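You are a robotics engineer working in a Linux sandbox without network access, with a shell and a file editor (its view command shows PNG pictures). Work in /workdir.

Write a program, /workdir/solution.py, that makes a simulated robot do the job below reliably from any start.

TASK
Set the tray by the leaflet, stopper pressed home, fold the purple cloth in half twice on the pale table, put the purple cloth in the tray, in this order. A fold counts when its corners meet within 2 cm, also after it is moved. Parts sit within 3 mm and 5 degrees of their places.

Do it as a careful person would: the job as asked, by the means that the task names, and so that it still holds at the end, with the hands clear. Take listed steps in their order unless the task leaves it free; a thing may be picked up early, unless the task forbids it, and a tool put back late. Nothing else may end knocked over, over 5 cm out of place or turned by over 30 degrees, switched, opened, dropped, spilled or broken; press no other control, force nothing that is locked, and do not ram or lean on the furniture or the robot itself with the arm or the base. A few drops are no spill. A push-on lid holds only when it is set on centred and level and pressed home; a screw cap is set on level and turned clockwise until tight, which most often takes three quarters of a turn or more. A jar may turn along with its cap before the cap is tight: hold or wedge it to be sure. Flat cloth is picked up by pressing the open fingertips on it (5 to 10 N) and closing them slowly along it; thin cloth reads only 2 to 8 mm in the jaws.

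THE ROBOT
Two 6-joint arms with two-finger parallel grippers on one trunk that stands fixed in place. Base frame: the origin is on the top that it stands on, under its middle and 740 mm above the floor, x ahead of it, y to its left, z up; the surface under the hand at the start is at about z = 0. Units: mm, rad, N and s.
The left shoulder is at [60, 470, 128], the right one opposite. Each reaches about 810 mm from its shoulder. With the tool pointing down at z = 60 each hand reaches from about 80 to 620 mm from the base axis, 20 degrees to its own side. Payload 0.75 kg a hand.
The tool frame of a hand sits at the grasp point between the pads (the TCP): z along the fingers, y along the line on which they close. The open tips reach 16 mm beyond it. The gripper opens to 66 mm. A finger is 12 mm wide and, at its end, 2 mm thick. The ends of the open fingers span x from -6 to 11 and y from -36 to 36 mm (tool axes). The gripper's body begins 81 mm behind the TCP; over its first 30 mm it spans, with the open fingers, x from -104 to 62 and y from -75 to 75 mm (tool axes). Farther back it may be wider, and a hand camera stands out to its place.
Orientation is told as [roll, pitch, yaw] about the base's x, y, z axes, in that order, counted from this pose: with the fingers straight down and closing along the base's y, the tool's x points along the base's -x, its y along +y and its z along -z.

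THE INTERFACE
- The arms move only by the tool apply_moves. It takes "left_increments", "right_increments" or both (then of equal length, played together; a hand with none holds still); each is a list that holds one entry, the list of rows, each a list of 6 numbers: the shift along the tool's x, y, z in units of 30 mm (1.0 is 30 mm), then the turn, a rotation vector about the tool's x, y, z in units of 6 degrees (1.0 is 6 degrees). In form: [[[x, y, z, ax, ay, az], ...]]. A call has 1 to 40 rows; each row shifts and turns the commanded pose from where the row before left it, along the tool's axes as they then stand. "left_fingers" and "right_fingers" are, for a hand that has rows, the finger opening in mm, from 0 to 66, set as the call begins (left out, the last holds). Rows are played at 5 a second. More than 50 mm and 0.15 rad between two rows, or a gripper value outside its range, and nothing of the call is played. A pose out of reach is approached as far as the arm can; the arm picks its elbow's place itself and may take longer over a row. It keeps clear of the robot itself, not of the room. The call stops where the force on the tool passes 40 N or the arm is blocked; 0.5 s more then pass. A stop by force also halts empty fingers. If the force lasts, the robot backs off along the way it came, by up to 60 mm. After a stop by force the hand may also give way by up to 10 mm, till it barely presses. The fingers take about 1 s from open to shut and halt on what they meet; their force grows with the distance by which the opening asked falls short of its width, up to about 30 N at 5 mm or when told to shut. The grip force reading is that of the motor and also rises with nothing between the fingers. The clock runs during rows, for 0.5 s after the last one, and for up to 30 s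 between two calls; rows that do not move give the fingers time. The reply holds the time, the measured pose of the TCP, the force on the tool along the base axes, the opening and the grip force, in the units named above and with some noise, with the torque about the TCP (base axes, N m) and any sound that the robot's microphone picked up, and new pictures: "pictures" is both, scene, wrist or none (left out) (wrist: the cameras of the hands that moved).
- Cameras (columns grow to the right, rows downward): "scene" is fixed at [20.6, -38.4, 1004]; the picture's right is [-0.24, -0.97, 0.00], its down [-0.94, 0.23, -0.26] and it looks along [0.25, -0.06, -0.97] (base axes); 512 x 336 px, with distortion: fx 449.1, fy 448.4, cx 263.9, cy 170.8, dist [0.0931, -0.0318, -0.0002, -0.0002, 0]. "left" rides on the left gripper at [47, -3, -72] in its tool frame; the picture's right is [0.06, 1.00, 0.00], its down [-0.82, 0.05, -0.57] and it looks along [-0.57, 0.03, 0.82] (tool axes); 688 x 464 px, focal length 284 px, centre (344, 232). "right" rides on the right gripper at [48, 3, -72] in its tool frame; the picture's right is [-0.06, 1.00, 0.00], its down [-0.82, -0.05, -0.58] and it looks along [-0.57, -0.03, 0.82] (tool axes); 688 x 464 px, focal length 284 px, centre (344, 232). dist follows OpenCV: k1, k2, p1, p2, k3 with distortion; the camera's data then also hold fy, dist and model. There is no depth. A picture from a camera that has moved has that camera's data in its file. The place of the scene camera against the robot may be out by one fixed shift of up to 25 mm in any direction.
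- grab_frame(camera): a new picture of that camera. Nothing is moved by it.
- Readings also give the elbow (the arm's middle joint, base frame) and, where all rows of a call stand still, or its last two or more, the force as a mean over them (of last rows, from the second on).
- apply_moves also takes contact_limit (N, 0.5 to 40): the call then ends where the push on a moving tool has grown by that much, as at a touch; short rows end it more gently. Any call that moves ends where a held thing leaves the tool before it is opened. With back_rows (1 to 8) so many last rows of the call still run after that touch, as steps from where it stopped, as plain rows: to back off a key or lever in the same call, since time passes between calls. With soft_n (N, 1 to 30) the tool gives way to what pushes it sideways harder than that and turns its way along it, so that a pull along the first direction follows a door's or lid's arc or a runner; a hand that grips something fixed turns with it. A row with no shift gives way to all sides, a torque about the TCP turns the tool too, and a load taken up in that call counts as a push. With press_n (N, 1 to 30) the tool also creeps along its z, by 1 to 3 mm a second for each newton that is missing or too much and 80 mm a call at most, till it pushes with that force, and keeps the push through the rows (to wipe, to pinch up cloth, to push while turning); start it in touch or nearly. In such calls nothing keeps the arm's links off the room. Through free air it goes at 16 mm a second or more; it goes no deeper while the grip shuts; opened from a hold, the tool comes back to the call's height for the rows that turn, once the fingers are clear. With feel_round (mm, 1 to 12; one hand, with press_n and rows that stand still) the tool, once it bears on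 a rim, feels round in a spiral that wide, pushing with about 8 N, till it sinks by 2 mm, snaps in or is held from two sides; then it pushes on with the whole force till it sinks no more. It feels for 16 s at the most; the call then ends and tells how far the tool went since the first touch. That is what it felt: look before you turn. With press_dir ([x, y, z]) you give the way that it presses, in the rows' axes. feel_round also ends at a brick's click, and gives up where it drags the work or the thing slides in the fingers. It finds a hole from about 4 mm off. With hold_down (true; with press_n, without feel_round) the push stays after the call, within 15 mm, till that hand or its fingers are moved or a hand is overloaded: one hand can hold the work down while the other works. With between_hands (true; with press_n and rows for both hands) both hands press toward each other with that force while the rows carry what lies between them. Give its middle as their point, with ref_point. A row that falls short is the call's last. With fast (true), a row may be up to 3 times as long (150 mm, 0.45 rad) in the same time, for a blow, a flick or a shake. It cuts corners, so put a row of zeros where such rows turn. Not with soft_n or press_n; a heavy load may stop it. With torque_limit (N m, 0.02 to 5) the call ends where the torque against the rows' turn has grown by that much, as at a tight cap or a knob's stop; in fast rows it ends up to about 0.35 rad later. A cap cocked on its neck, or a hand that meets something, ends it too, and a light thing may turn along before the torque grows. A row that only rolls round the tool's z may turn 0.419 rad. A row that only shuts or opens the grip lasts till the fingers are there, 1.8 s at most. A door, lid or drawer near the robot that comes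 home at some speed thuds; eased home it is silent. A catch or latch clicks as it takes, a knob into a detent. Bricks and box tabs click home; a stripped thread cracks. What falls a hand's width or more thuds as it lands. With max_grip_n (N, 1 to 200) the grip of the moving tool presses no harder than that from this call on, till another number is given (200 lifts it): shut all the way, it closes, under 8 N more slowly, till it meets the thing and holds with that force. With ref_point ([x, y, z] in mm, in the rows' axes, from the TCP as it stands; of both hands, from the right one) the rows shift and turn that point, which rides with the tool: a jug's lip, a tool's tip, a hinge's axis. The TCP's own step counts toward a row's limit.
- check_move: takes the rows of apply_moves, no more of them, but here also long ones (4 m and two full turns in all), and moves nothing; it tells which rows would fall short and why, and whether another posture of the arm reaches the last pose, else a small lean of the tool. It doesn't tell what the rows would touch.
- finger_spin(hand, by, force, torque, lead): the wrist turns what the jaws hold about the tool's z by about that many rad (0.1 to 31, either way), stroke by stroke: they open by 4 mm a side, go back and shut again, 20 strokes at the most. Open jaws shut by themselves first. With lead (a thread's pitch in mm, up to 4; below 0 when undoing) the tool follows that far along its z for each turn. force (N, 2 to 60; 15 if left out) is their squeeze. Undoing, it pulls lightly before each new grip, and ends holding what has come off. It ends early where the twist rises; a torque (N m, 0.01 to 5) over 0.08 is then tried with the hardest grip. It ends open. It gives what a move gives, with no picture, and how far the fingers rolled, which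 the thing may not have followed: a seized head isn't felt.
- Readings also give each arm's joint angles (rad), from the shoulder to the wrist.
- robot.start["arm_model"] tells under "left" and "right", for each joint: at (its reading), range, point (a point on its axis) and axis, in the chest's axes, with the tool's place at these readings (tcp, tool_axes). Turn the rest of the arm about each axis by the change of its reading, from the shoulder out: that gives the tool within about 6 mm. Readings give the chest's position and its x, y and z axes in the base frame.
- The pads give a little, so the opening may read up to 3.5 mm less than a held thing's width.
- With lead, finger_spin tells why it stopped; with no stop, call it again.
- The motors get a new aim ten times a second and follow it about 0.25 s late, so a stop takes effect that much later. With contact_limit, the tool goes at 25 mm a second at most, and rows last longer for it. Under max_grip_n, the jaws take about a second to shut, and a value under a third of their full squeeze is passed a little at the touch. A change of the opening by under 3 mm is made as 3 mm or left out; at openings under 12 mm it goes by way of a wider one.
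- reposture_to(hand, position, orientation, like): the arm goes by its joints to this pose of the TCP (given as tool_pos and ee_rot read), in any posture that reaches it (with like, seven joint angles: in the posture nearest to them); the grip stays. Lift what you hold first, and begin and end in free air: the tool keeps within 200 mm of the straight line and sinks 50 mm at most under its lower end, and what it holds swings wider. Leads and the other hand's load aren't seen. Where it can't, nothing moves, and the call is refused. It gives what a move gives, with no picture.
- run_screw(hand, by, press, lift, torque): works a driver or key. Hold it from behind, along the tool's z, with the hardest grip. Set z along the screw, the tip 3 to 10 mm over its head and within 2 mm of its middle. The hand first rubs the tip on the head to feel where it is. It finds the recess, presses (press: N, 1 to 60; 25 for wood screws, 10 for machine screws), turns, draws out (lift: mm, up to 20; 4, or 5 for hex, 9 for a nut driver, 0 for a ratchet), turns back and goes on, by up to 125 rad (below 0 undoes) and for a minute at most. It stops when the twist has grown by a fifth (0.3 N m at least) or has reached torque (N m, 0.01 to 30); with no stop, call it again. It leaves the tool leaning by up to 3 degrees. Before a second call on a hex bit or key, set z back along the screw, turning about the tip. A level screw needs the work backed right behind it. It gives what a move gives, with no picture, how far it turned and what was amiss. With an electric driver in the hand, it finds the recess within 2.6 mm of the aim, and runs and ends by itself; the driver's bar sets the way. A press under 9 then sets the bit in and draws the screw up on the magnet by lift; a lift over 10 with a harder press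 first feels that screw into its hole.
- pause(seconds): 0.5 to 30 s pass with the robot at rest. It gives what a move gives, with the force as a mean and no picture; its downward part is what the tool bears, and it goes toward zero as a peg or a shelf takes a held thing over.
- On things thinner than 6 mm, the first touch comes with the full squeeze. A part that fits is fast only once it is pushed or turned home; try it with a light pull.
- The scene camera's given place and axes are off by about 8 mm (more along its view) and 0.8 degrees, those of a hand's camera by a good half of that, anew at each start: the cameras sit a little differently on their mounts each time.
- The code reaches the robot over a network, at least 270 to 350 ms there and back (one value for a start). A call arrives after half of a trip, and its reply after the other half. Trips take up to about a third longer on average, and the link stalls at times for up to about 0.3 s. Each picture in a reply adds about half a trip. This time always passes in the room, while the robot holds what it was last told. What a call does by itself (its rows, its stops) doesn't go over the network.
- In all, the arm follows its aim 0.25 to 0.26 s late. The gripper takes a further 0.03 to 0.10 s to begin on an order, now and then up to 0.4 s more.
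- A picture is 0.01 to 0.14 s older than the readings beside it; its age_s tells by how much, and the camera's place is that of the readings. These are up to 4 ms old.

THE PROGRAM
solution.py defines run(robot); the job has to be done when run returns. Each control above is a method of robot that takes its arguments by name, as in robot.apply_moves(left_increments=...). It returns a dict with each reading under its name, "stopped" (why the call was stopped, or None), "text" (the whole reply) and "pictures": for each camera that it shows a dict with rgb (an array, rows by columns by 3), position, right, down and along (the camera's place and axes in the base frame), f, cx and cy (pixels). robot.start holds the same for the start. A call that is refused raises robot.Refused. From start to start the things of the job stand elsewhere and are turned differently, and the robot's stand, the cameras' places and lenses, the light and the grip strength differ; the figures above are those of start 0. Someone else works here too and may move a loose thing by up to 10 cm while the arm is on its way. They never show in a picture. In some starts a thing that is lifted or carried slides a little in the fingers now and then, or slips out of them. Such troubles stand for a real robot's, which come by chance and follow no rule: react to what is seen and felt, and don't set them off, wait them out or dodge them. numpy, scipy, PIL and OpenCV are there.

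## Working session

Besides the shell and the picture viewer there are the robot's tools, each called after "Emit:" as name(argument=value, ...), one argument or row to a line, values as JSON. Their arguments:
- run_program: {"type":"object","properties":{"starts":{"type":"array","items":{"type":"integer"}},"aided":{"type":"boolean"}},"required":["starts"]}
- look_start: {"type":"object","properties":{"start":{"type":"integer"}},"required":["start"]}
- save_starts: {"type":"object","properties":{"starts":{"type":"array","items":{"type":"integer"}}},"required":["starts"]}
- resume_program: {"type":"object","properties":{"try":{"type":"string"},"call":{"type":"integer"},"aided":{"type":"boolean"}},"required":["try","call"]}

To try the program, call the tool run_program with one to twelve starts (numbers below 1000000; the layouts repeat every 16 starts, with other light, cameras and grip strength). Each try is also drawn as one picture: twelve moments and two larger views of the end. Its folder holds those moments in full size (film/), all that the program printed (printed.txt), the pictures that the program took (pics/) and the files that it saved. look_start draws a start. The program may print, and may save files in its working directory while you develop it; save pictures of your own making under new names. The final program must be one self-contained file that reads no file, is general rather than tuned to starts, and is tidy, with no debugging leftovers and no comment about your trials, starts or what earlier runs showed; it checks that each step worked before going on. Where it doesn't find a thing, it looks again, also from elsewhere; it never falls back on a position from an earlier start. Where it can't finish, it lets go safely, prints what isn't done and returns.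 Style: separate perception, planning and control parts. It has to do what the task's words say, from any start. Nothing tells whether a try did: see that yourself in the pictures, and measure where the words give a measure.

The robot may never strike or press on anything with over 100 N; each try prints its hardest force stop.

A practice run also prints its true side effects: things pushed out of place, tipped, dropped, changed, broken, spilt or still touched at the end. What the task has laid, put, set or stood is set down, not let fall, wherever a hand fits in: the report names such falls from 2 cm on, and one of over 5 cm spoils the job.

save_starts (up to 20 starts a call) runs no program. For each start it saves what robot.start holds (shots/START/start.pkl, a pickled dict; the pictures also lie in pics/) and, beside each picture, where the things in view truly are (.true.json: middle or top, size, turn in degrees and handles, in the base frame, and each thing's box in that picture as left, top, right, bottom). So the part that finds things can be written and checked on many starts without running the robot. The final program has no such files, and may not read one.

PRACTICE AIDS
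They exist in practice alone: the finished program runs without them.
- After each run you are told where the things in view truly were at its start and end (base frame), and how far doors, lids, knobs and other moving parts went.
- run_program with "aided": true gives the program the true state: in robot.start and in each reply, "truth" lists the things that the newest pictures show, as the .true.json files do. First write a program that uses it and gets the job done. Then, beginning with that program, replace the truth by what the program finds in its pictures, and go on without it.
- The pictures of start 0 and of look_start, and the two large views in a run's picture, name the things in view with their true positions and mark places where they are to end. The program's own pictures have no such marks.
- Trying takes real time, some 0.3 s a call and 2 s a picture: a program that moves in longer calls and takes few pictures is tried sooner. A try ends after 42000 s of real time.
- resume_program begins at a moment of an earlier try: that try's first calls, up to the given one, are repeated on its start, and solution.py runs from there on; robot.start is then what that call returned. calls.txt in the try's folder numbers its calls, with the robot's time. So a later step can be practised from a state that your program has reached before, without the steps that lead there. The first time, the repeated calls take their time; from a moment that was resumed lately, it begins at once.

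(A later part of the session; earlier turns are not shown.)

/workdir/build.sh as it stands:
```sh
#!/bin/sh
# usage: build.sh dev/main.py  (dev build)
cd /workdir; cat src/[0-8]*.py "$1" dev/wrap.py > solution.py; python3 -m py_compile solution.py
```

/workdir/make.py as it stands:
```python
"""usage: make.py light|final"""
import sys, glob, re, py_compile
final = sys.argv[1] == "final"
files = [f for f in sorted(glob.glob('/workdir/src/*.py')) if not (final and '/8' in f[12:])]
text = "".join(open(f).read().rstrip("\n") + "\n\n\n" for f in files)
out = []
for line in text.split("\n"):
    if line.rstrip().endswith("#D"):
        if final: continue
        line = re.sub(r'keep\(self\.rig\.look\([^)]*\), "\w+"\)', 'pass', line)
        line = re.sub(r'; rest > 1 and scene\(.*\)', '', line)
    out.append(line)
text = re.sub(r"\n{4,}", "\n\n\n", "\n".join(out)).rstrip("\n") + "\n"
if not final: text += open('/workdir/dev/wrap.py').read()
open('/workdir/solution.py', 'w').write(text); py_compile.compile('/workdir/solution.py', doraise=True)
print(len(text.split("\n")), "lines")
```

```bash
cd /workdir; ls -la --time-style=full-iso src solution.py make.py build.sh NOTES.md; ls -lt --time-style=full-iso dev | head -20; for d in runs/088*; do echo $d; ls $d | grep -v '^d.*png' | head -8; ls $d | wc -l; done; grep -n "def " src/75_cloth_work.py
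```

```text
-rw-r--r-- 1 agent agent  17060 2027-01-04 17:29:57.792147532 +0000 NOTES.md
-rwxr-xr-x 1 agent agent    150 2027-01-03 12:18:33.136142632 +0000 build.sh
-rw-r--r-- 1 agent agent    799 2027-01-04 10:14:15.101376983 +0000 make.py
-rw-r--r-- 1 agent agent 152876 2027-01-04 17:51:31.952195636 +0000 solution.py

src:
total 188
drwxr-xr-x  2 agent agent  4096 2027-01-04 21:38:09.304415782 +0000 .
drwxr-xr-x 10 agent agent  4096 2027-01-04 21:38:09.336415784 +0000 ..
-rw-r--r--  1 agent agent  5749 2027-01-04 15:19:43.929945926 +0000 10_geometry.py
-rw-r--r--  1 agent agent 14762 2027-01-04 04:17:30.467638409 +0000 20_calibration.py
-rw-r--r--  1 agent agent 18369 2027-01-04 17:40:49.123063800 +0000 25_parts_seeing.py
-rw-r--r--  1 agent agent 13941 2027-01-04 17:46:25.187565641 +0000 30_cloth_seeing.py
-rw-r--r--  1 agent agent 12477 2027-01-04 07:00:10.415570963 +0000 40_planning.py
-rw-r--r--  1 agent agent 13352 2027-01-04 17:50:17.155784758 +0000 45_cloth_planning.py
-rw-r--r--  1 agent agent 11620 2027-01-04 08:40:00.351255736 +0000 60_control.py
-rw-r--r--  1 agent agent  7019 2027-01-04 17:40:49.118314556 +0000 65_crew.py
-rw-r--r--  1 agent agent 17150 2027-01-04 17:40:49.121733619 +0000 70_tray_work.py
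-rw-r--r--  1 agent agent 31346 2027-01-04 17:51:31.899584729 +0000 75_cloth_work.py
-rw-r--r--  1 agent agent  4483 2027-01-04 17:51:31.901254170 +0000 85_dev.py
-rw-r--r--  1 agent agent  1265 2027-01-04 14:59:25.626198468 +0000 86_common.py
-rw-r--r--  1 agent agent  1294 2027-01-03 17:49:17.313091308 +0000 90_main.py
total 468
drwxr-xr-x 2 agent agent 4096 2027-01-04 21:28:25.056394429 +0000 src_041
-rw-r--r-- 1 agent agent  219 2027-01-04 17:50:17.160059431 +0000 dc3.py
-rw-r--r-- 1 agent agent 1925 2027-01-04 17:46:25.189932233 +0000 s2.py
-rw-r--r-- 1 agent agent 4305 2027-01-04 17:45:15.375845948 +0000 dryc.py
-rw-r--r-- 1 agent agent 1593 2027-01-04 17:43:12.351936215 +0000 f1.py
-rw-r--r-- 1 agent agent  499 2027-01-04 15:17:09.977211100 +0000 dc2.py
-rw-r--r-- 1 agent agent  563 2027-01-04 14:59:25.678098679 +0000 _m.py
-rw-r--r-- 1 agent agent  201 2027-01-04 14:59:25.644035161 +0000 x13.py
-rw-r--r-- 1 agent agent  694 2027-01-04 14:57:55.350477808 +0000 ev.py
-rw-r--r-- 1 agent agent 3161 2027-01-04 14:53:27.714553360 +0000 x12.py
-rw-r--r-- 1 agent agent 1647 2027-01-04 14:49:49.321034023 +0000 x11a.py
-rw-r--r-- 1 agent agent 2493 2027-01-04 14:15:21.960034852 +0000 x11.py
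-rw-r--r-- 1 agent agent 1403 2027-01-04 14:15:03.507210013 +0000 ears.py
-rw-r--r-- 1 agent agent    1 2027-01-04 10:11:15.168559698 +0000 counter
-rw-r--r-- 1 agent agent  118 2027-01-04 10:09:08.285364042 +0000 variants.txt
-rw-r--r-- 1 agent agent  337 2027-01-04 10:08:53.777363430 +0000 j6.py
-rw-r--r-- 1 agent agent 2411 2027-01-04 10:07:00.850206295 +0000 x10.py
-rw-r--r-- 1 agent agent  310 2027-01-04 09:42:00.813295398 +0000 j5.py
-rw-r--r-- 1 agent agent 2816 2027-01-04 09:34:03.703061070 +0000 x9.py
runs/088_start113
0
runs/088_start114
0
runs/088_start115
0
runs/088_start124
0
runs/088_start128
0
runs/088_start136
0
runs/088_start138
0
runs/088_start141
0
16:    def axes_for(self, body, lean=0.0):
24:    def __init__(self, crew):
32:    def centre(self):
37:    def overview(self):
49:    def wide_view(self):
54:    def close_view(self, hand, xy, yaw, height=120):
59:    def tray_view(self):
71:    def rise(self, hands, level=110):
77:    def touch_down(self, poses, span):
79:        def lifted(heights):
100:    def lift_off(self, poses):
110:    def pinch(self, poses, span):
120:    def make_way(self, holder, xy):
128:    def take(self, hand, grip):
148:    def carry(self, paths, bodies, step=20, rest=1, tilts=None, lean=0.0):
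160:    def drape(self, folds, width, way=1):
177:    def stroke_down(self, hands, way, length=30):
185:    def draw_back(self, hands, fingers=None):
191:    def release(self, hands, press=True):
199:    def lay_aside(self):
214:    def move_off(self, part):
243:    def stretch_out(self, hand, hang=375):
261:    def change_over(self, holder, grip):
269:    def lay_diagonal(self, hand, ahead):
288:    def open_out(self, hand, top, tip):
309:    def spread(self, top):
333:    def stroke_out(self, hand, corner, gap):
344:    def bend_back(self, hand, corner, tip):
363:    def straighten(self, hand, corner, gap):
377:    def open_view(self):
385:    def straightened_view(self):
396:    def smooth(self, flap_is_curled):
416:    def still_there(self, top, poses):
422:    def take_crease(self, poses, bodies):
429:    def take_ridge(self, poses, bodies):
454:    def fold(self, top, sheet, folds, way=1):
475:    def scoop(self, poses, outward):
488:    def stow(self, top, sheet, depth, roll):
508:    def is_stowed(self):
515:    def top_corner_height(self, sheet):
526:    def unfold(self, top):
533:    def first_fold(self):
550:    def fold_and_stow(self, before_stowing):
568:    def do(self, before_stowing):
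```

```bash
cd /workdir; for d in runs/08[2-8]*; do echo $d $(ls $d | wc -l); done | tr '\n' ';'; echo; df -h . /tmp | cat; ls /tmp | head; nproc; cat make.py; cat build.sh; cat dev/s2.py; cat dev/f1.py; cat dev/ev.py; cat dev/tb.py
```

```text
runs/082_start102 1028;runs/082_start104 153;runs/082_start107 163;runs/082_start109 563;runs/082_start110 149;runs/082_start96 316;runs/082_start98 961;runs/082_start99 950;runs/083_start102 28;runs/084_start102 15;runs/085_start102 34;runs/086_start102 120;runs/087_start113 0;runs/087_start114 0;runs/087_start115 0;runs/087_start116 0;runs/087_start117 0;runs/087_start119 0;runs/087_start121 0;runs/087_start124 0;runs/088_start113 0;runs/088_start114 0;runs/088_start115 0;runs/088_start124 0;runs/088_start128 0;runs/088_start136 0;runs/088_start138 0;runs/088_start141 0;
Filesystem      Size  Used Avail Use% Mounted on
/dev/vda        252G   12G   70G  14% /
/dev/vda        252G   12G   70G  14% /
a.py
a.txt
b.txt
bash_jobs.1000
bash_tool_96f1f62a-0631-404c-b8a1-cdc06f67f0cf
d.py
dry.txt
e.py
e1.py
g.py
2
"""usage: make.py light|final"""
import sys, glob, re, py_compile
final = sys.argv[1] == "final"
files = [f for f in sorted(glob.glob('/workdir/src/*.py')) if not (final and '/8' in f[12:])]
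text = "".join(open(f).read().rstrip("\n") + "\n\n\n" for f in files)
out = []
for line in text.split("\n"):
    if line.rstrip().endswith("#D"):
        if final: continue
        line = re.sub(r'keep\(self\.rig\.look\([^)]*\), "\w+"\)', 'pass', line)
        line = re.sub(r'; rest > 1 and scene\(.*\)', '', line)
    out.append(line)
text = re.sub(r"\n{4,}", "\n\n\n", "\n".join(out)).rstrip("\n") + "\n"
if not final: text += open('/workdir/dev/wrap.py').read()
open('/workdir/solution.py', 'w').write(text); py_compile.compile('/workdir/solution.py', doraise=True)
print(len(text.split("\n")), "lines")
#!/bin/sh
# usage: build.sh dev/main.py  (dev build)
cd /workdir; cat src/[0-8]*.py "$1" dev/wrap.py > solution.py; python3 -m py_compile solution.py
import sys,glob,re,numpy as np
# one compact line per attempt
for d in sorted(glob.glob(f'/workdir/runs/{sys.argv[1]}*'),key=lambda d:int(d.split('start')[-1])):
    back=0; out='== '+d.split('/')[-1]
    for l in open(d+'/log.txt'):
        w=l.split()
        if len(w)<3: continue
        k=w[2]; c=np.array([[int(v) for v in m] for m in re.findall(r'\((-?\d+) (-?\d+) (-?\d+)\)',l)]); br=[[float(x) for x in b.split()] for b in re.findall(r'\[([-\d. ]+)\]',l)]
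        if k=='laid': back=int(w[4]=='-1')
        if k=='SPREAD': out+=f'\n {w[0]} {w[1]} '
        elif k=='TRAY': out+=f' tray {w[0]} {w[1]}'
        elif k=='line': out+=f" {w[3][0].upper()}{np.argmax(c[:,1]*(1 if w[3]=='left' else -1)) if len(c) else ''}:{w[4]}"
        elif k=='flank': out+='f'
        elif k=='pair': out+=f' P{w[3]}{w[4]}'
        elif k=='laid': out+=f" LAY{w[3]}{'-' if w[4]=='-1' else ''}@{w[0]}" 
        elif k=='TIP': out+=' tip'+'/'.join(f'({b[0]:.0f},{b[1]:.0f},{b[2]:.0f})' for b in br)
        elif k=='grabbed': out+=f' grab{w[3]}'
        elif k=='bent' and br: out+=f'>({br[0][0]:.0f},{br[0][1]:.0f},{br[0][2]:.0f})'
        elif k=='HEIGHT': out+=f' H{w[3]}/'+(str(c[np.argsort(c[:,0])[:2],2].max()) if len(c) else '')
        elif k=='UNFOLD': out+=' UNFOLD\n   '
        elif k=='stroked': out+=' stroke'
        elif k=='opened' and br[1][0]>170 and float(l.split(']')[2].split()[1])>.35: out+=f' O({br[1][0]:.0f}x{br[1][1]:.0f} {br[2][1-back]:.0f},{br[2][2+back]:.0f})'
        elif k=='sheet': out+=f" S{w[3]}@{w[0]}(ex {br[1][0]:.0f},{br[1][1]:.0f} sup {l.split(']')[2].split()[1]} c{max(br[2]):.0f} s{max(br[3]):.1f} T{'/'.join(re.findall(r'[0-9]+',l.split('TRUE')[-1])) if 'TRUE' in l else ''})"
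        elif k=='scooped': out+=f" scoop{w[3]}"
        elif k in('SETBACK','DONE'): out+=' !'+' '.join(w[2+(k=='SETBACK'):])[:48]+'!'
        elif k=='[stop]': out+=' [stop '+' '.join(w[3:])[:25]+']'
    print(out)
import glob,re,numpy as np,sys
rows=[]
C=lambda l:np.array([[int(v) for v in m] for m in re.findall(r'\((-?\d+) (-?\d+) (-?\d+)\)',l)])
B=lambda s:[[float(x) for x in b.split()] for b in re.findall(r'\[([-\d. ]+)\]',s)]
for d in sorted(glob.glob('/workdir/runs/*')):
    try: L=open(d+'/log.txt').read().split('\n')
    except: continue
    if d.split('/')[-1]<sys.argv[1]: continue
    for i,l in enumerate(L):
        w=l.split()
        if len(w)>3 and w[2]=='hung' and w[3]=='1' and 'cloth' in l:
            h=C(l); op=[x for x in L[:i] if ' opened ' in x]; ov=[x for x in L[:i] if ' overview ' in x]
            if not op: continue
            nx=[x for x in L[i:i+12] if ' overview ' in x]; sh=[x for x in L[i:i+12] if ' sheet 1' in x]
            if not nx or not sh: continue
            o=C(ov[-1]); c=C(nx[0]); near=np.argsort(o[:,0])[:2]; near=near[np.argsort(-o[near,1])]
            far=[min((k for k in range(4) if k not in near),key=lambda k:abs(o[k,1]-o[n,1])) for n in near]
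            pin=[x for x in L[max(0,i-8):i] if ' pinch ' in x]
            br=B(sh[0]); b=B(op[-1]); tips=B(l)[0]
            print('%-12s@%-4s O %3.0fx%3.0f y%4.1f c%s| hung %s %s | laid %s %s | ex %2.0f,%3.0f sup %.2f c%2.0f s%.1f %s ty%.0f'%(d.split('/')[-1].replace('_start','s'),w[0],*b[1],float(op[-1].split(']')[2].split()[0]),''.join('%3.0f'%v for v in b[2]),*['%3d%4d%4d'%tuple(h[f]-h[n]) for n,f in zip(near,far)],*['%3d%4d%4d'%tuple(c[f]-c[n]) for n,f in zip(near,far)],*br[1],float(sh[0].split(']')[2].split()[1]),max(br[2]),max(br[3]),pin[-1].split(')')[-2][2:] if pin else '',tips[1]))
exec(open('dev/lib.py').read())
run=sys.argv[1]; ims=[]; vs={v.name:v for v in load_views(run)}; pat=sys.argv[2] if len(sys.argv)>2 else 'ear|Tover'
import re
for f in sorted(glob.glob(f'runs/{run}/d*.png')):
    n=f.split('/')[-1][:-4]
    if not re.search(pat,n): continue
    if n in vs: im=crop(vs[n],vs[n].tool.apply(TIPS),150,1)
    else:
        H=175; im=cv2.imread(f); m=np.argwhere((im[20:,30:]==(0,255,255)).all(-1))+(20,30); c=((m.max(0)+m.min(0))//2)
        im=cv2.resize(np.pad(im,((H,H),(H,H),(0,0)))[c[0]:c[0]+2*H,c[1]:c[1]+2*H],(300,300),interpolation=cv2.INTER_AREA)
    im=im.copy(); cv2.putText(im,n[1:],(2,296),0,.4,(0,255,0),1); ims.append(im)
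sheet(ims,min(len(ims),6))
import sys,glob,cv2,numpy as np,re
# usage: tb.py run starts cols scale regex : T pictures cropped round the cloth
run,starts,cols,sc,pat=sys.argv[1],sys.argv[2].split(','),int(sys.argv[3]),float(sys.argv[4]),sys.argv[5]; H=int(sys.argv[6]) if len(sys.argv)>6 else 170
ims=[]
for s in starts:
    for f in sorted(glob.glob(f'runs/{run}_start{s}/d*.png'),key=lambda f:int(f.split('/')[-1][1:].split('_')[0])):
        if not re.search(pat,f.split('/')[-1]): continue
        im=cv2.imread(f); m=np.argwhere((im[20:,30:]==(0,255,255)).all(-1))+(20,30); c=((m.max(0)+m.min(0))//2) if len(m) else (260,375)
        im=np.pad(im,((H,H),(H,H),(0,0)))[c[0]:c[0]+2*H,c[1]:c[1]+2*H]
        im=cv2.resize(im,None,fx=sc,fy=sc,interpolation=cv2.INTER_AREA); cv2.putText(im,f"{s} {f.split('/')[-1][1:-4]}",(2,im.shape[0]-4),0,.4,(0,255,0),1); ims.append(im)
ims+=[0*ims[0]]*(-len(ims)%cols)
cv2.imwrite('v/a.png',np.vstack([np.hstack(ims[i:i+cols]) for i in range(0,len(ims),cols)]))
```

```bash
cd /workdir; cat src/75_cloth_work.py
```

```text
# =============================================================================
# Control: the cloth
# =============================================================================

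class Rumpled(Setback):
    """The cloth has to be spread anew. Its argument is the view that shows this."""


@dataclass
class Hold:
    """A hand's pinch on the cloth."""
    axes: np.ndarray    # of the hand when it pinched
    body: float         # heading from the pinch into the cloth at that time
    span: float         # the opening for letting go

    def axes_for(self, body, lean=0.0):
        """The hand's axes at which the cloth leaves the pinch toward a heading, leaning back from it."""
        return tilting(body, -lean) @ turn((body - self.body) * UP) @ self.axes


class ClothWork:
    """Spreads the cloth, folds it twice and lays it in the tray."""

    def __init__(self, crew):
        self.crew, self.rig, self.arms, self.room = crew, crew.rig, crew.arms, crew.room
        self.holds = {}
        self.misses = 0     # tries in a row that have not got hold of the heap
        self.stowings = 0
        self.laid = 1       # whether the cloth has last been laid ahead (1) or back (-1)

    @property
    def centre(self):
        return work_centre(self.room)

    # ---- looking -------------------------------------------------------------

    def overview(self):
        """The cloth from above, from four places over the work area."""
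        views, (x, y) = [], self.centre
        self.rise(HANDS)
        for ahead in (-70, 60):
            self.rig.move({hand: Pose(np.array([x + ahead, y + 150 * side, 245]),
                                      hand_axes(-side * np.pi / 2, 0.08)) for hand, side in SIDE.items()},
                          fingers=dict.fromkeys(HANDS, FULL_OPEN), rest=2, pictures="wrist")
            views += [self.rig.picture(hand) for hand in HANDS]
        [keep(v, "over") for v in views]; show_top(TopView(views), "Tover"); say("overview", cl())  #D
        return TopView(views)

    def wide_view(self):
        """The cloth wherever it lies."""
        self.crew.park(*HANDS)
        return TopView(self.crew.look_round(SURVEY))

    def close_view(self, hand, xy, yaw, height=120):
        """The cloth round a place, from one hand."""
        pose = leaning(self.room, self.arms[hand], at(xy - 25 * along(yaw), height), hand_axes(yaw))
        return TopView([self.crew.look(hand, pose, opening=FULL_OPEN)], self.room.level(xy) + 1.5)

    def tray_view(self):
        """The cloth in the tray, looking along each of its four edges from straight above."""
        box, views = self.room.compartment, []
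        for quarter, aside in ((0, 70), (0, -70), (1, 80), (1, -80)):
            yaw = wrap(box.yaw, np.pi / 2) + quarter * np.pi / 2
            xy = box.centre - 30 * along(yaw) + aside * along(yaw + np.pi / 2)
            stand = leaning(self.room, self.arms["right"], at(xy, 170), hand_axes(yaw))
            views.append(self.crew.look("right", stand, opening=FULL_OPEN))
        return TopView(views, TRAY_FLOOR + 2.5, True)

    # ---- handling ------------------------------------------------------------

    def rise(self, hands, level=110):
        low = {hand: raised(self.arms[hand], self.arms[hand].pose, level) for hand in hands
               if self.arms[hand].pose.p[2] < level - 10}
        if low:
            self.rig.move(low)

    def touch_down(self, poses, span):
        """Presses open finger tips on the cloth. Returns the poses that are then commanded."""
        def lifted(heights):
            return {hand: pose.shifted(heights[hand] * UP) for hand, pose in poses.items()}

        self.rig.move({hand: route(self.room, self.arms[hand], pose, hand_points(span))
                       for hand, pose in lifted(dict.fromkeys(poses, 60)).items()},
                      fingers=dict.fromkeys(poses, span))
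        self.rig.move(lifted(dict.fromkeys(poses, 25)))
        self.rig.settle(lifted(dict.fromkeys(poses, 25)), 1.0, 2)
        depths = dict.fromkeys(poses, -1.5)
        for _ in range(5):
            pressed = lifted(depths)
            self.rig.move(pressed, step=10, touching=True)
            lags = {hand: self.arms[hand].pose.p[2] - pressed[hand].p[2] for hand in poses}
            light = [hand for hand in poses
                     if lags[hand] < 2 or lags[hand] < 5.5 and self.arms[hand].force[2] < 6]
            if not light:
                break
            for hand in light:
                depths[hand] -= np.clip(3.2 - lags[hand], 1.5, 5.0)
        return pressed

    def lift_off(self, poses):
        """Lifts shut fingers just clear of the table. Returns the hands that hold cloth."""
        for _ in range(3):
            if not self.rig.move({hand: pose.shifted(10 * UP) for hand, pose in poses.items()}, step=8,
                                 rest=4, fingers=dict.fromkeys(poses, 0), touching=True):
                break
        for hand in poses:
            self.arms[hand].rebase(None, None)
        return [hand for hand in poses if self.arms[hand].opening > 1.0]

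    def pinch(self, poses, span):
        """Pinches the cloth up with one hand or both. Returns the hands that hold it."""
        self.touch_down(poses, span)
        t0 = DEV["clock"]; down = [(self.arms[h].tips - poses[h].apply(TIPS), self.arms[h].force[2]) for h in poses]  #D
        self.rig.fingers(dict.fromkeys(poses, 0), rows=2)
        first = [self.arms[h].opening for h in poses]  #D
        holding = self.lift_off(poses)
        say("pinch", list(poses), span, down, DEV["clock"] - t0, first, [self.arms[h].opening for h in poses])  #D
        return holding

    def make_way(self, holder, xy):
        """Leans a hand that holds the cloth back from a place at which the other hand is to work."""
        arm = self.arms[holder]
        lean = 1.3 * crowding(dist(arm.tips[:2], xy))
        if lean and holder in self.holds:
            axes = tilting(heading(arm.tips[:2] - xy), lean) @ hand_axes(arm.pose.yaw)
            self.rig.move({holder: leaning(self.room, arm, arm.tips, axes)})

    def take(self, hand, grip):
        """Looks closely and pinches the cloth; a tip is pinched across the line that halves it."""
        arm, body, prefer = self.arms[hand], grip.body, None if grip.at_tip else grip.body
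        self.make_way(OTHER[hand], grip.spot)
        for span in (40, 44, 50, 56):
            yaw = pinch_pose(self.room, arm, grip.spot, body, prefer)[1]
            top = self.close_view(hand, grip.xy + 25 * grip.at_tip * along(body), yaw)
            if grip.at_tip:
                grip = Grip(top.tip(-along(body), grip.xy), body)
            spot = top.pinch_spot(grip.spot, body, span, 5 if grip.at_tip else 7)
            xy = grip.xy; show_top(top, "aim", [spot], box=(max(0, int(xy[0]) - 90), max(0, int(xy[0]) - 90) + 180, int(xy[1]) - 90, int(xy[1]) + 90))  #D
            if finger_room(self.room, spot, body, span) < 10:
                break
            pose, prefer = pinch_pose(self.room, arm, spot, body, yaw)
            self.make_way(OTHER[hand], spot)
            if self.pinch({hand: pose}, span):
                self.holds[hand] = Hold(hand_axes(prefer), body, span)
                return
        raise Setback("the cloth cannot be pinched up")

    def carry(self, paths, bodies, step=20, rest=1, tilts=None, lean=0.0):
        """Moves the pinches through points; the cloth is to leave them toward the given headings."""
        poses = {}
        for hand, points in paths.items():
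            axes = [self.holds[hand].axes_for(body, lean) for body in np.broadcast_to(bodies[hand], len(points))]
            poses[hand] = [leaning(self.room, self.arms[hand], point, tilt @ upright)
                           for point, upright, tilt in zip(points, axes, tilts or itertools.repeat(np.eye(3)))]
        self.rig.move(poses, step=step, rest=rest)
        say("holding", [(h, self.arms[h].opening, self.arms[h].grip) for h in paths])  #D
        if any(self.arms[hand].opening < 1.0 for hand in paths):
            raise Setback("the cloth has slipped out of the fingers")

    def drape(self, folds, width, way=1):
        """Lifts the crease that the hands hold `width` apart, lays the cloth down by it and lets go."""
        left, right = (self.arms[hand].tips[:2] for hand in HANDS)
        plan, self.laid = plan_drape(self.room, folds, way), way
        lifts, lays = plan.stations((left + right) / 2, heading(left - right))
        for stations, step, rest in ((lifts, 20, 5), (lays, 15, 1)):
            self.carry({hand: [station.tips(side, width) for station in stations]
                        for hand, side in SIDE.items()},
                       {hand: [station.across + np.pi * (side > 0) for station in stations]
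                        for hand, side in SIDE.items()},
                       step, rest, [station.tilt for station in stations], 0.0 if folds else crowding(width))
            say("hung" if rest > 1 else "laid", folds, way, self.arms["left"].tips, cl()); rest > 1 and scene(self.rig, "hung")  #D
        if plan.tilt:
            self.release(HANDS, False)
        else:
            self.stroke_down(HANDS, plan.way)

    def stroke_down(self, hands, way, length=30):
        """Lets go of a crease that has been laid, and strokes it flat toward a heading."""
        arms = {hand: self.arms[hand] for hand in hands}
        self.rig.fingers({hand: max(arm.opening + 9, 12) for hand, arm in arms.items()}, rows=2)
        self.rig.move({hand: leaning(self.room, arm, arm.tips + at(length * along(way), 6), arm.pose.R)
                       for hand, arm in arms.items()}, step=10, touching=True)
        self.draw_back(hands, dict.fromkeys(hands, 22))

    def draw_back(self, hands, fingers=None):
        for hand in hands:
            del self.holds[hand]
        self.rig.move({hand: raised(self.arms[hand], backed_off(self.arms[hand].pose, 70), 0)
                       for hand in hands}, step=20, fingers=fingers)

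    def release(self, hands, press=True):
        """Lets go and draws back; with `press`, the tips open along the table."""
        if press:
            self.rig.move({hand: tips_at(at(self.arms[hand].tips, 0.0), self.arms[hand].pose.R)
                           for hand in hands}, step=8, touching=True)
        self.rig.fingers({hand: self.holds[hand].span for hand in hands}, rows=2)
        self.draw_back(hands)

    def lay_aside(self):
        """After a setback: lowers what the hands still hold over the work area, and lets go."""
        (x, y), self.holds = self.centre, {}
        holding = [hand for hand, arm in self.arms.items() if arm.shut and 0.6 < arm.opening < 14]
        try:
            if len(holding) == 1 and self.arms[holding[0]].tips[2] > 40:
                hand, arm = holding[0], self.arms[holding[0]]
                self.crew.park(OTHER[hand])
                axes, end = hand_axes(arm.pose.yaw), (x, y + 70 * SIDE[hand])
                points = at(arm.tips, max(arm.tips[2], 300)), at(end, 300), at(end, 50)
                self.rig.move({hand: [leaning(self.room, arm, point, axes) for point in points]}, step=20)
        except Setback:
            pass
        self.crew.put_everything_down()

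    def move_off(self, part):
        """Lifts the heap off a part, or just away if the part is unknown, and lowers it elsewhere."""
        room, heap = self.room, self.room.cloth
        if not len(heap.base):
            raise Setback("the cloth cannot be seen")
        near = heap.base.mean(0) if part is None else part.centre[:2]
        spots = heap.base[(heap.distance(at_level(heap.base, 28)) < 2)
                          & (room.clearance(at_level(heap.base, 30)) > 28)]
        xy = min(spots if len(spots) else heap.base, key=lambda spot: dist(spot, near))
        hand = "left" if xy[1] > -10 else "right"
        self.crew.park(OTHER[hand])
        line = heading(near - xy)
        try:
            pose, yaw = pinch_pose(room, self.arms[hand], xy, line)
        except Setback:
            line = self.arms[hand].bearing(xy)
            pose, yaw = pinch_pose(room, self.arms[hand], xy, line)
        if not (self.pinch({hand: pose}, 40) or self.pinch({hand: pose}, 50)):
            raise Setback("the cloth cannot be pinched up")
        self.holds[hand] = Hold(hand_axes(yaw), line, 44)
        places, gaps = room.free_spots((250, 400), (-140, 80), cloth=False)
        gaps = np.minimum(gaps, np.linalg.norm(places - near, axis=1) - 30)
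        place = places[np.argmax(np.minimum(gaps, 130) + 0.15 * places[:, 0])]
        self.carry({hand: [at(xy, 160), at(xy, 340), at(place, 370)]}, {hand: line}, 20, 3)
        self.carry({hand: [at(place, 200), at(place, 55)]}, {hand: line})
        self.release([hand], False)

    # ---- spreading -----------------------------------------------------------

    def stretch_out(self, hand, hang=375):
        """Lays the cloth out in a line by one pinch. Returns a view, its far tip and its length."""
        side, (x, y), arm = SIDE[hand], self.centre, self.arms[hand]
        body = {hand: -side * np.pi / 2}
        start, end = np.array([x - 30, y - side * 110]), np.array([x - 30, y + side * (hang - 75)])
        self.crew.park(OTHER[hand])
        lift = 300 if self.room.tray.aside(arm.tips) < -10 and arm.tips[2] < 35 else 120
        self.carry({hand: [at(arm.tips, lift), at((x - 30, y), hang + 45)]}, body, 30, 4)
        self.carry({hand: laying_path(start, end, hang, 50)}, body, 25)
        stand = np.array([x - 30, y + side * min(10, hang - 290)])
        top = self.close_view(OTHER[hand], stand, side * np.pi / 2, 200)
        tip = top.far_tip(arm.tips[:2], body[hand])
        length = dist(tip, arm.tips[:2]) + 0.5 * arm.tips[2]
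        show_top(top, "Tline", [tip]); say("line", hand, length, cl())  #D
        if side * tip[1] > 55 and length < min(hang - 60, 290):
            return self.stretch_out(hand, max(length + 30, 200))
        return top, tip, length

    def change_over(self, holder, grip):
        """One hand lets go, and the other takes the cloth if it can. Returns the hand that holds it then."""
        taker = holder if grip_merit(self.room, self.arms[OTHER[holder]], grip) is None else OTHER[holder]
        self.release([holder], False)
        self.crew.park(OTHER[taker])
        self.take(taker, grip)
        return taker

    def lay_diagonal(self, hand, ahead):
        """Lays the cloth that is held near two opposite corners down ahead (1) or back (-1).

        Frees one hand. Returns a view and the tip that the cloth trails, a corner between those two.
        """
        other, side, (x, y) = OTHER[hand], SIDE[hand], self.centre
        width = dist(self.arms[hand].tips, self.arms[other].tips)
        lanes = {hand: y + side * width / 2, other: y - side * width / 2}
        bodies = {hand: -side * (np.pi / 2 + 0.33 * ahead), other: side * (np.pi / 2 + 0.83 * ahead)}
        start, end = (115, x + 130) if ahead > 0 else (x + 150, x - 130)
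< truncated lines 279-301 >
...say("pair", reach, "sm"[int(way > 1)] + "ht"[first.at_tip] + "ht"[second.at_tip] + "x="[int(top.is_striped_along(second.body, tip, 80))] * (not second.at_tip), cl())  #D
        if second.at_tip or not (215 < reach < 315 and top.is_striped_along(second.body, tip, 80)):
            return self.change_over(other, Grip(tip, top.inward(tip, 60)))
        self.take(hand, second)
        sure = reach > 245 and not first.at_tip
        self.drape(0, min(CLOTH - 26, np.inf if sure else dist(self.arms[hand].tips, self.arms[other].tips)))
        return None

    def spread(self, top):
        """Goes hand over hand until the cloth lies in a long line, and opens it out from there."""
        grips = first_grips(self.room, self.arms, top)
        if not grips:
            raise Setback("the cloth lies where the fingers cannot take it")
        hand, grip = grips[self.misses % len(grips)]
        self.misses += 1
        show_top(top, "Tfirst", [grip.xy]); say("SPREAD", self.misses, hand, grip.xy, grip.at_tip, len(grips), cl())  #D
        self.crew.park(OTHER[hand])
        self.take(hand, grip)
        enough = 305
        for _ in range(10):
            top, tip, length = self.stretch_out(hand)
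            self.misses = 0
            if length < enough:
                hand, enough = self.change_over(hand, Grip(tip, top.inward(tip, 60))), max(enough - 35, 235)
            else:
                hand, enough = self.open_out(hand, top, tip), 270
            if not hand:
                return
        raise Setback("no two corners of the cloth can be found")

    # ---- smoothing -----------------------------------------------------------

    def stroke_out(self, hand, corner, gap):
        """Opens a corner that is turned over: one finger pins the cloth, the other sweeps outward."""
        arm = self.arms[hand]
        (span, first), *steps = stroking_poses(self.room, arm, corner, gap).items()
        push = self.touch_down({hand: first}, span)[hand].p - first.p
        for opening, pose in steps:
            self.rig.move({hand: pose.shifted(push)}, fingers={hand: opening}, touching=True)
        self.rig.move({hand: backed_off(arm.pose, 30)}, step=15, touching=True)
        arm.rebase(None, None)
        say("stroked", cl())  #D

    def bend_back(self, hand, corner, tip):
        """Takes the curl out of a corner whose tip stands up."""
        arm = self.arms[hand]
        grip, *path = bending_poses(self.room, arm, corner, tip)
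        self.crew.travel(hand, grip.shifted(30 * UP), opening=36)
        self.rig.settle({hand: grip.shifted(30 * UP)}, 1.0, 2)
        self.rig.move({hand: grip}, step=10, touching=True)
        self.rig.fingers({hand: 0}, rows=2)
        self.rig.fingers({hand: 0}, rows=2)
        say("grabbed", arm.opening, arm.tips - grip.apply(TIPS)); keep(self.rig.look(hand), "ear")  #D
        if arm.opening > 0.5:
            self.rig.move({hand: path[:2]}, step=10, rest=2, touching=True)
            keep(self.rig.look(hand), "ear")  #D
            self.rig.move({hand: path[2:]}, step=10, touching=True)
        self.rig.fingers({hand: 12}, rows=2)
        self.rig.move({hand: backed_off(arm.pose, 60)}, step=15, touching=True)
        arm.rebase(None, None)
        say("bent", true_tip(corner))  #D

    def straighten(self, hand, corner, gap):
        """Flattens a corner that falls short by `gap`, provided that it is curled upward."""
        self.crew.park(OTHER[hand])
        if gap > 28:
            self.stroke_out(hand, corner, gap)
        if gap > 14:
            self.stroke_out(hand, corner, min(gap, 24))
        yaw = pinch_pose(self.room, self.arms[hand], corner.point, corner.bisector + np.pi / 2)[1]
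        stands = [at(corner.point + inward * along(corner.bisector) + 20 * along(yaw), 45) for inward in (118, 52)]
        tip = standing_tip([self.crew.look(hand, leaning(self.room, self.arms[hand], stand, hand_axes(yaw)),
                                           opening=FULL_OPEN) for stand in stands], corner)
        if tip is not None:
            self.bend_back(hand, corner, tip)

    def open_view(self):
        """An overview of the cloth lying open. It folds well only if the first fold runs along the stripes."""
        top = self.overview()
        if not (top.opened and top.is_striped_along(np.pi / 2, top.opened.centre, 150)
                and top.bluntness(self.laid) < 45):
            raise Rumpled(top)
        return top

    def straightened_view(self):
        """An overview of the open cloth, after its free corners have been flattened as far as they can be."""
        top = self.open_view()
        if top.bluntness(self.laid) < EAR:
            return top
        for hand, corner in top.free_corners(self.laid).items():
            if top.gap(corner.point) >= EAR:
                with suppress(Setback):
                    self.straighten(hand, corner, top.gap(corner.point))
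        return self.open_view()

    def smooth(self, flap_is_curled):
        """Turns the open cloth over until its free hem and the one on its flap have both been seen clean.

        A hem with a corner that is curled under is next laid the other way, which turns it up.
        """
        flap_is_clean = False
        for turns in range(14):
            top = self.straightened_view()
            curled = self.laid > 0 and top.bluntness(1) > EAR + 1 + turns / 3
            clean = self.laid > 0 and not curled and top.hems_are_straight(1)
            if clean and flap_is_clean and top.opened.size[0] > CLOTH - FLAP - 13:
                return top
            if turns > 3 and not (top.hems_are_straight(self.laid) or curled or self.laid < 0):
                raise Rumpled(top)
            if self.fold(top, top.opened, 0, -1 if flap_is_curled else 1):
                flap_is_clean, flap_is_curled = clean, curled
        raise Rumpled(self.overview())

    # ---- folding and stowing -------------------------------------------------

    def still_there(self, top, poses):
        """Brings the hands over their poses and looks whether the cloth lies as it did."""
        self.rig.move({hand: pose.shifted(60 * UP) for hand, pose in poses.items()}, pictures="wrist")
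        [keep(self.rig.picture(hand), "hover") for hand in poses]  #D
        return TopView([self.rig.picture(hand) for hand in poses]).agrees_with(top)

    def take_crease(self, poses, bodies):
        """Pinches a single layer with both hands."""
        holding = self.pinch(poses, 44)
        if len(holding) < 2:
            holding += self.pinch({hand: pose for hand, pose in poses.items() if hand not in holding}, 48)
        self.holds = {hand: Hold(hand_axes(poses[hand].yaw), bodies[hand], 44) for hand in holding}

    def take_ridge(self, poses, bodies):
        """Takes two layers with both hands.

        Only where the layers are joined does a pinch get both. Lifted there, they rise into a
        ridge. The other hand runs its fingers down this, to sharpen it, and clamps its foot.
        """
        first = closed_side(self.room)
        second = OTHER[first]
        if not (self.pinch({first: poses[first]}, 50) or self.pinch({first: poses[first]}, 50)):
            return
        self.holds[first] = Hold(poses[first].R, bodies[first], 14)
        ridge = sloping(poses, first)
        crest = ridge[first].apply(TIPS) - ridge[second].apply(TIPS)
        run = crest - NEAREST * unit(crest)
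        self.rig.move({first: ridge[first], second: ridge[second].shifted(40 * UP)}, step=10)
        for height, opening, share in ((5, 56, 1), (8, 30, 1), (11, 12, 1), (16, 12, 0), (18, 0, 0)):
            lifted = {first: ridge[first].shifted(1.12 * height * UP),
                      second: ridge[second].shifted(height * UP + share * run)}
            self.rig.move(lifted, step=10 if opening > 50 else 2, fingers={second: opening}, touching=True)
            keep(self.rig.look(second), "tent"); say("tent", self.arms[first].opening, self.arms[second].opening, cl())  #D
        self.rig.fingers({second: 0}, rows=2)
        if self.arms[second].opening > 1.0:
            self.holds[second] = Hold(poses[second].R, bodies[second], 14)
        keep(self.rig.look(first), "two")  #D

    def fold(self, top, sheet, folds, way=1):
        """Lays the cloth anew so that it has so many folds; with none, ahead (way 1) or back (-1).

        Returns False if it has been left lying, because it was moved or a pinch has failed.
        """
        ends = crease_ends(self.room, top, sheet, folds, self.laid)
        poses = crease_poses(self.room, self.arms, ends)
        for hand, pose in poses.items():
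            self.crew.travel(hand, pose.shifted((0, SIDE[hand] * 110, 90)), opening=FULL_OPEN)
        if self.still_there(top, poses):
            take = self.take_crease if folds < 2 else self.take_ridge
            take(poses, {hand: heading(ends[OTHER[hand]] - ends[hand]) for hand in HANDS})
        taken = len(self.holds) == 2
        if taken:
            self.drape(folds, dist(*ends.values()) - 2, way)
        elif self.holds:
            self.release(list(self.holds))
        self.rig.move({hand: raised(arm, arm.pose.shifted((0, SIDE[hand] * 100, 0)), 130)
                       for hand, arm in self.arms.items()})
        return taken

    def scoop(self, poses, outward):
        """Clamps all layers of a fold: the inner finger stays put and the outer one sweeps the edge up."""
        arm, lead, ((span, first), *steps, (_, last)) = self.arms["right"], 0.0, poses.items()
        push, out = self.touch_down({"right": first}, span)["right"].p - first.p, at(along(outward), 0)
        for opening, pose in steps:
            self.rig.move({"right": pose.shifted(push - lead * out)}, fingers={"right": opening}, touching=True)
            lead = np.clip(lead + 0.7 * (arm.tips - pose.apply(TIPS)) @ out, -4, 6)
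            say("step", arm.opening, arm.tips - pose.apply(TIPS), arm.force)  #D
        self.rig.move({"right": last.shifted(push - lead * out)}, fingers={"right": 0}, touching=True, rest=4)
        self.rig.fingers({"right": 0}, rows=2)
        self.lift_off({"right": arm.pose})
        keep(self.rig.look("right"), "scoop"); say("scooped", arm.opening, spread(), cl())  #D

    def stow(self, top, sheet, depth, roll):
        """Carries the packet by its last fold into the tray. Returns False if it is still on the table."""
        arm, outward = self.arms["right"], sheet.yaw
        edge = top.edge(sheet.centre, along(outward))
        pose, yaw = pinch_pose(self.room, arm, edge, outward + np.pi / 2, roll=roll)
        self.crew.park("left")
        self.crew.travel("right", pose.shifted(70 * UP), opening=FULL_OPEN)
        if not self.still_there(top, {"right": pose}):
            return False
        self.scoop(scoop_poses(pose.R, edge, outward, depth, roll), outward)
        self.holds["right"] = Hold(hand_axes(yaw), outward + np.pi, 14)
        if not 1.5 < arm.opening < 5.6:
            self.stroke_down(["right"], outward)
            return False
        path, ways = stowing_path(self.room, arm.tips[:2], outward)
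        self.carry({"right": path}, {"right": ways + np.pi}, 14)
        keep(self.rig.look("right"), "scoop"); say("over", spread(), cl())  #D
        self.stroke_down(["right"], ways[-1], 24)
        return True

    def is_stowed(self):
        """Whether the cloth lies within the compartment, with the outline of a good double fold."""
        top = self.tray_view()
        self.stowings += 1
        show_top(top, "Ttray", box=(40, 560, -520, 230)); say("tray", cl())  #D
        return bool(top.folded(2, 0.2 * self.stowings)) and self.room.compartment.aside(top.outline).max() < 3

    def top_corner_height(self, sheet):
        """How high that corner of the cloth stands which the second fold will leave uppermost."""
        hand, outward = closed_side(self.room), sheet.yaw + np.pi
        corner = sheet.point(-sheet.size[0] / 2, -SIDE[hand] * sheet.size[1] / 2)
        stand = leaning(self.room, self.arms[hand], at(corner - 215 * along(outward), 32), hand_axes(outward))
        self.crew.park(OTHER[hand])
        height = corner_height(self.crew.look(hand, stand, opening=FULL_OPEN), corner, outward)
        say("HEIGHT", height, cl())  #D
        self.crew.park(hand)
        return height

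    def unfold(self, top):
        """Takes the upper layer of a single fold near its hem, and lays the cloth open by it."""
        strip, side = top.strip, SIDE[closed_side(self.room)]
        self.laid = -1
        if not self.fold(top, Slab((*strip.size[1::-1], 0), strip.centre, strip.yaw - side * np.pi / 2), 0):
            raise Rumpled(self.overview())

    def first_fold(self):
        """Folds the open cloth in half, and opens it again until that comes out well. Returns a view of it."""
        curled = False
        for tries in range(5):
            if DEV["clock"] > DEV["until"] + 300: raise Unfinished("time")  #D
            top = self.smooth(curled)
            if self.fold(top, top.opened, 1):
                top = self.overview()
                if not top.strip:
                    raise Rumpled(top)
                curled = self.top_corner_height(top.strip) > 10 + tries
                if top.folded(1, 0.3 + 0.2 * tries) and not curled:
                    return top
                say("UNFOLD")  #D
                self.unfold(top)
        raise Rumpled(self.overview())

    def fold_and_stow(self, before_stowing):
        """Folds the open cloth twice and lays it in the tray, looking at it after each step."""
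        top, folds, scoops = self.first_fold(), 1, list(SCOOPS)
        for _ in range(7):
            sheet = top.folded(folds, 1.1)
            if not sheet or not scoops:
                break
            if folds == 1:
                folds += self.fold(top, sheet, 2)
            else:
                before_stowing()
                if self.stow(top, sheet, *scoops.pop(0)):
                    if self.is_stowed():
                        return
                    raise Setback("the cloth does not lie well in the tray")
            top = self.overview()
        raise Rumpled(top)

    def do(self, before_stowing):
        """Starts afresh from spreading until the folded cloth is seen in the tray."""
        top = None
        for _ in range(24):
            if DEV["clock"] > DEV["until"]: break  #D
            self.room.cloth = None
            try:
                if not top:
                    self.lay_aside()
                self.spread(top or self.wide_view())
                self.fold_and_stow(before_stowing)
                say("DONE", spread())  #D
                if DEV["clock"] < DEV["again"]: top = None; continue  #D
                return
            except Rumpled as rumpled:
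                top = rumpled.args[0]
            except Setback:
                say("SETBACK", sys.exc_info()[1])  #D
                top = None
        raise Unfinished("the cloth is not folded twice and in the tray")
```

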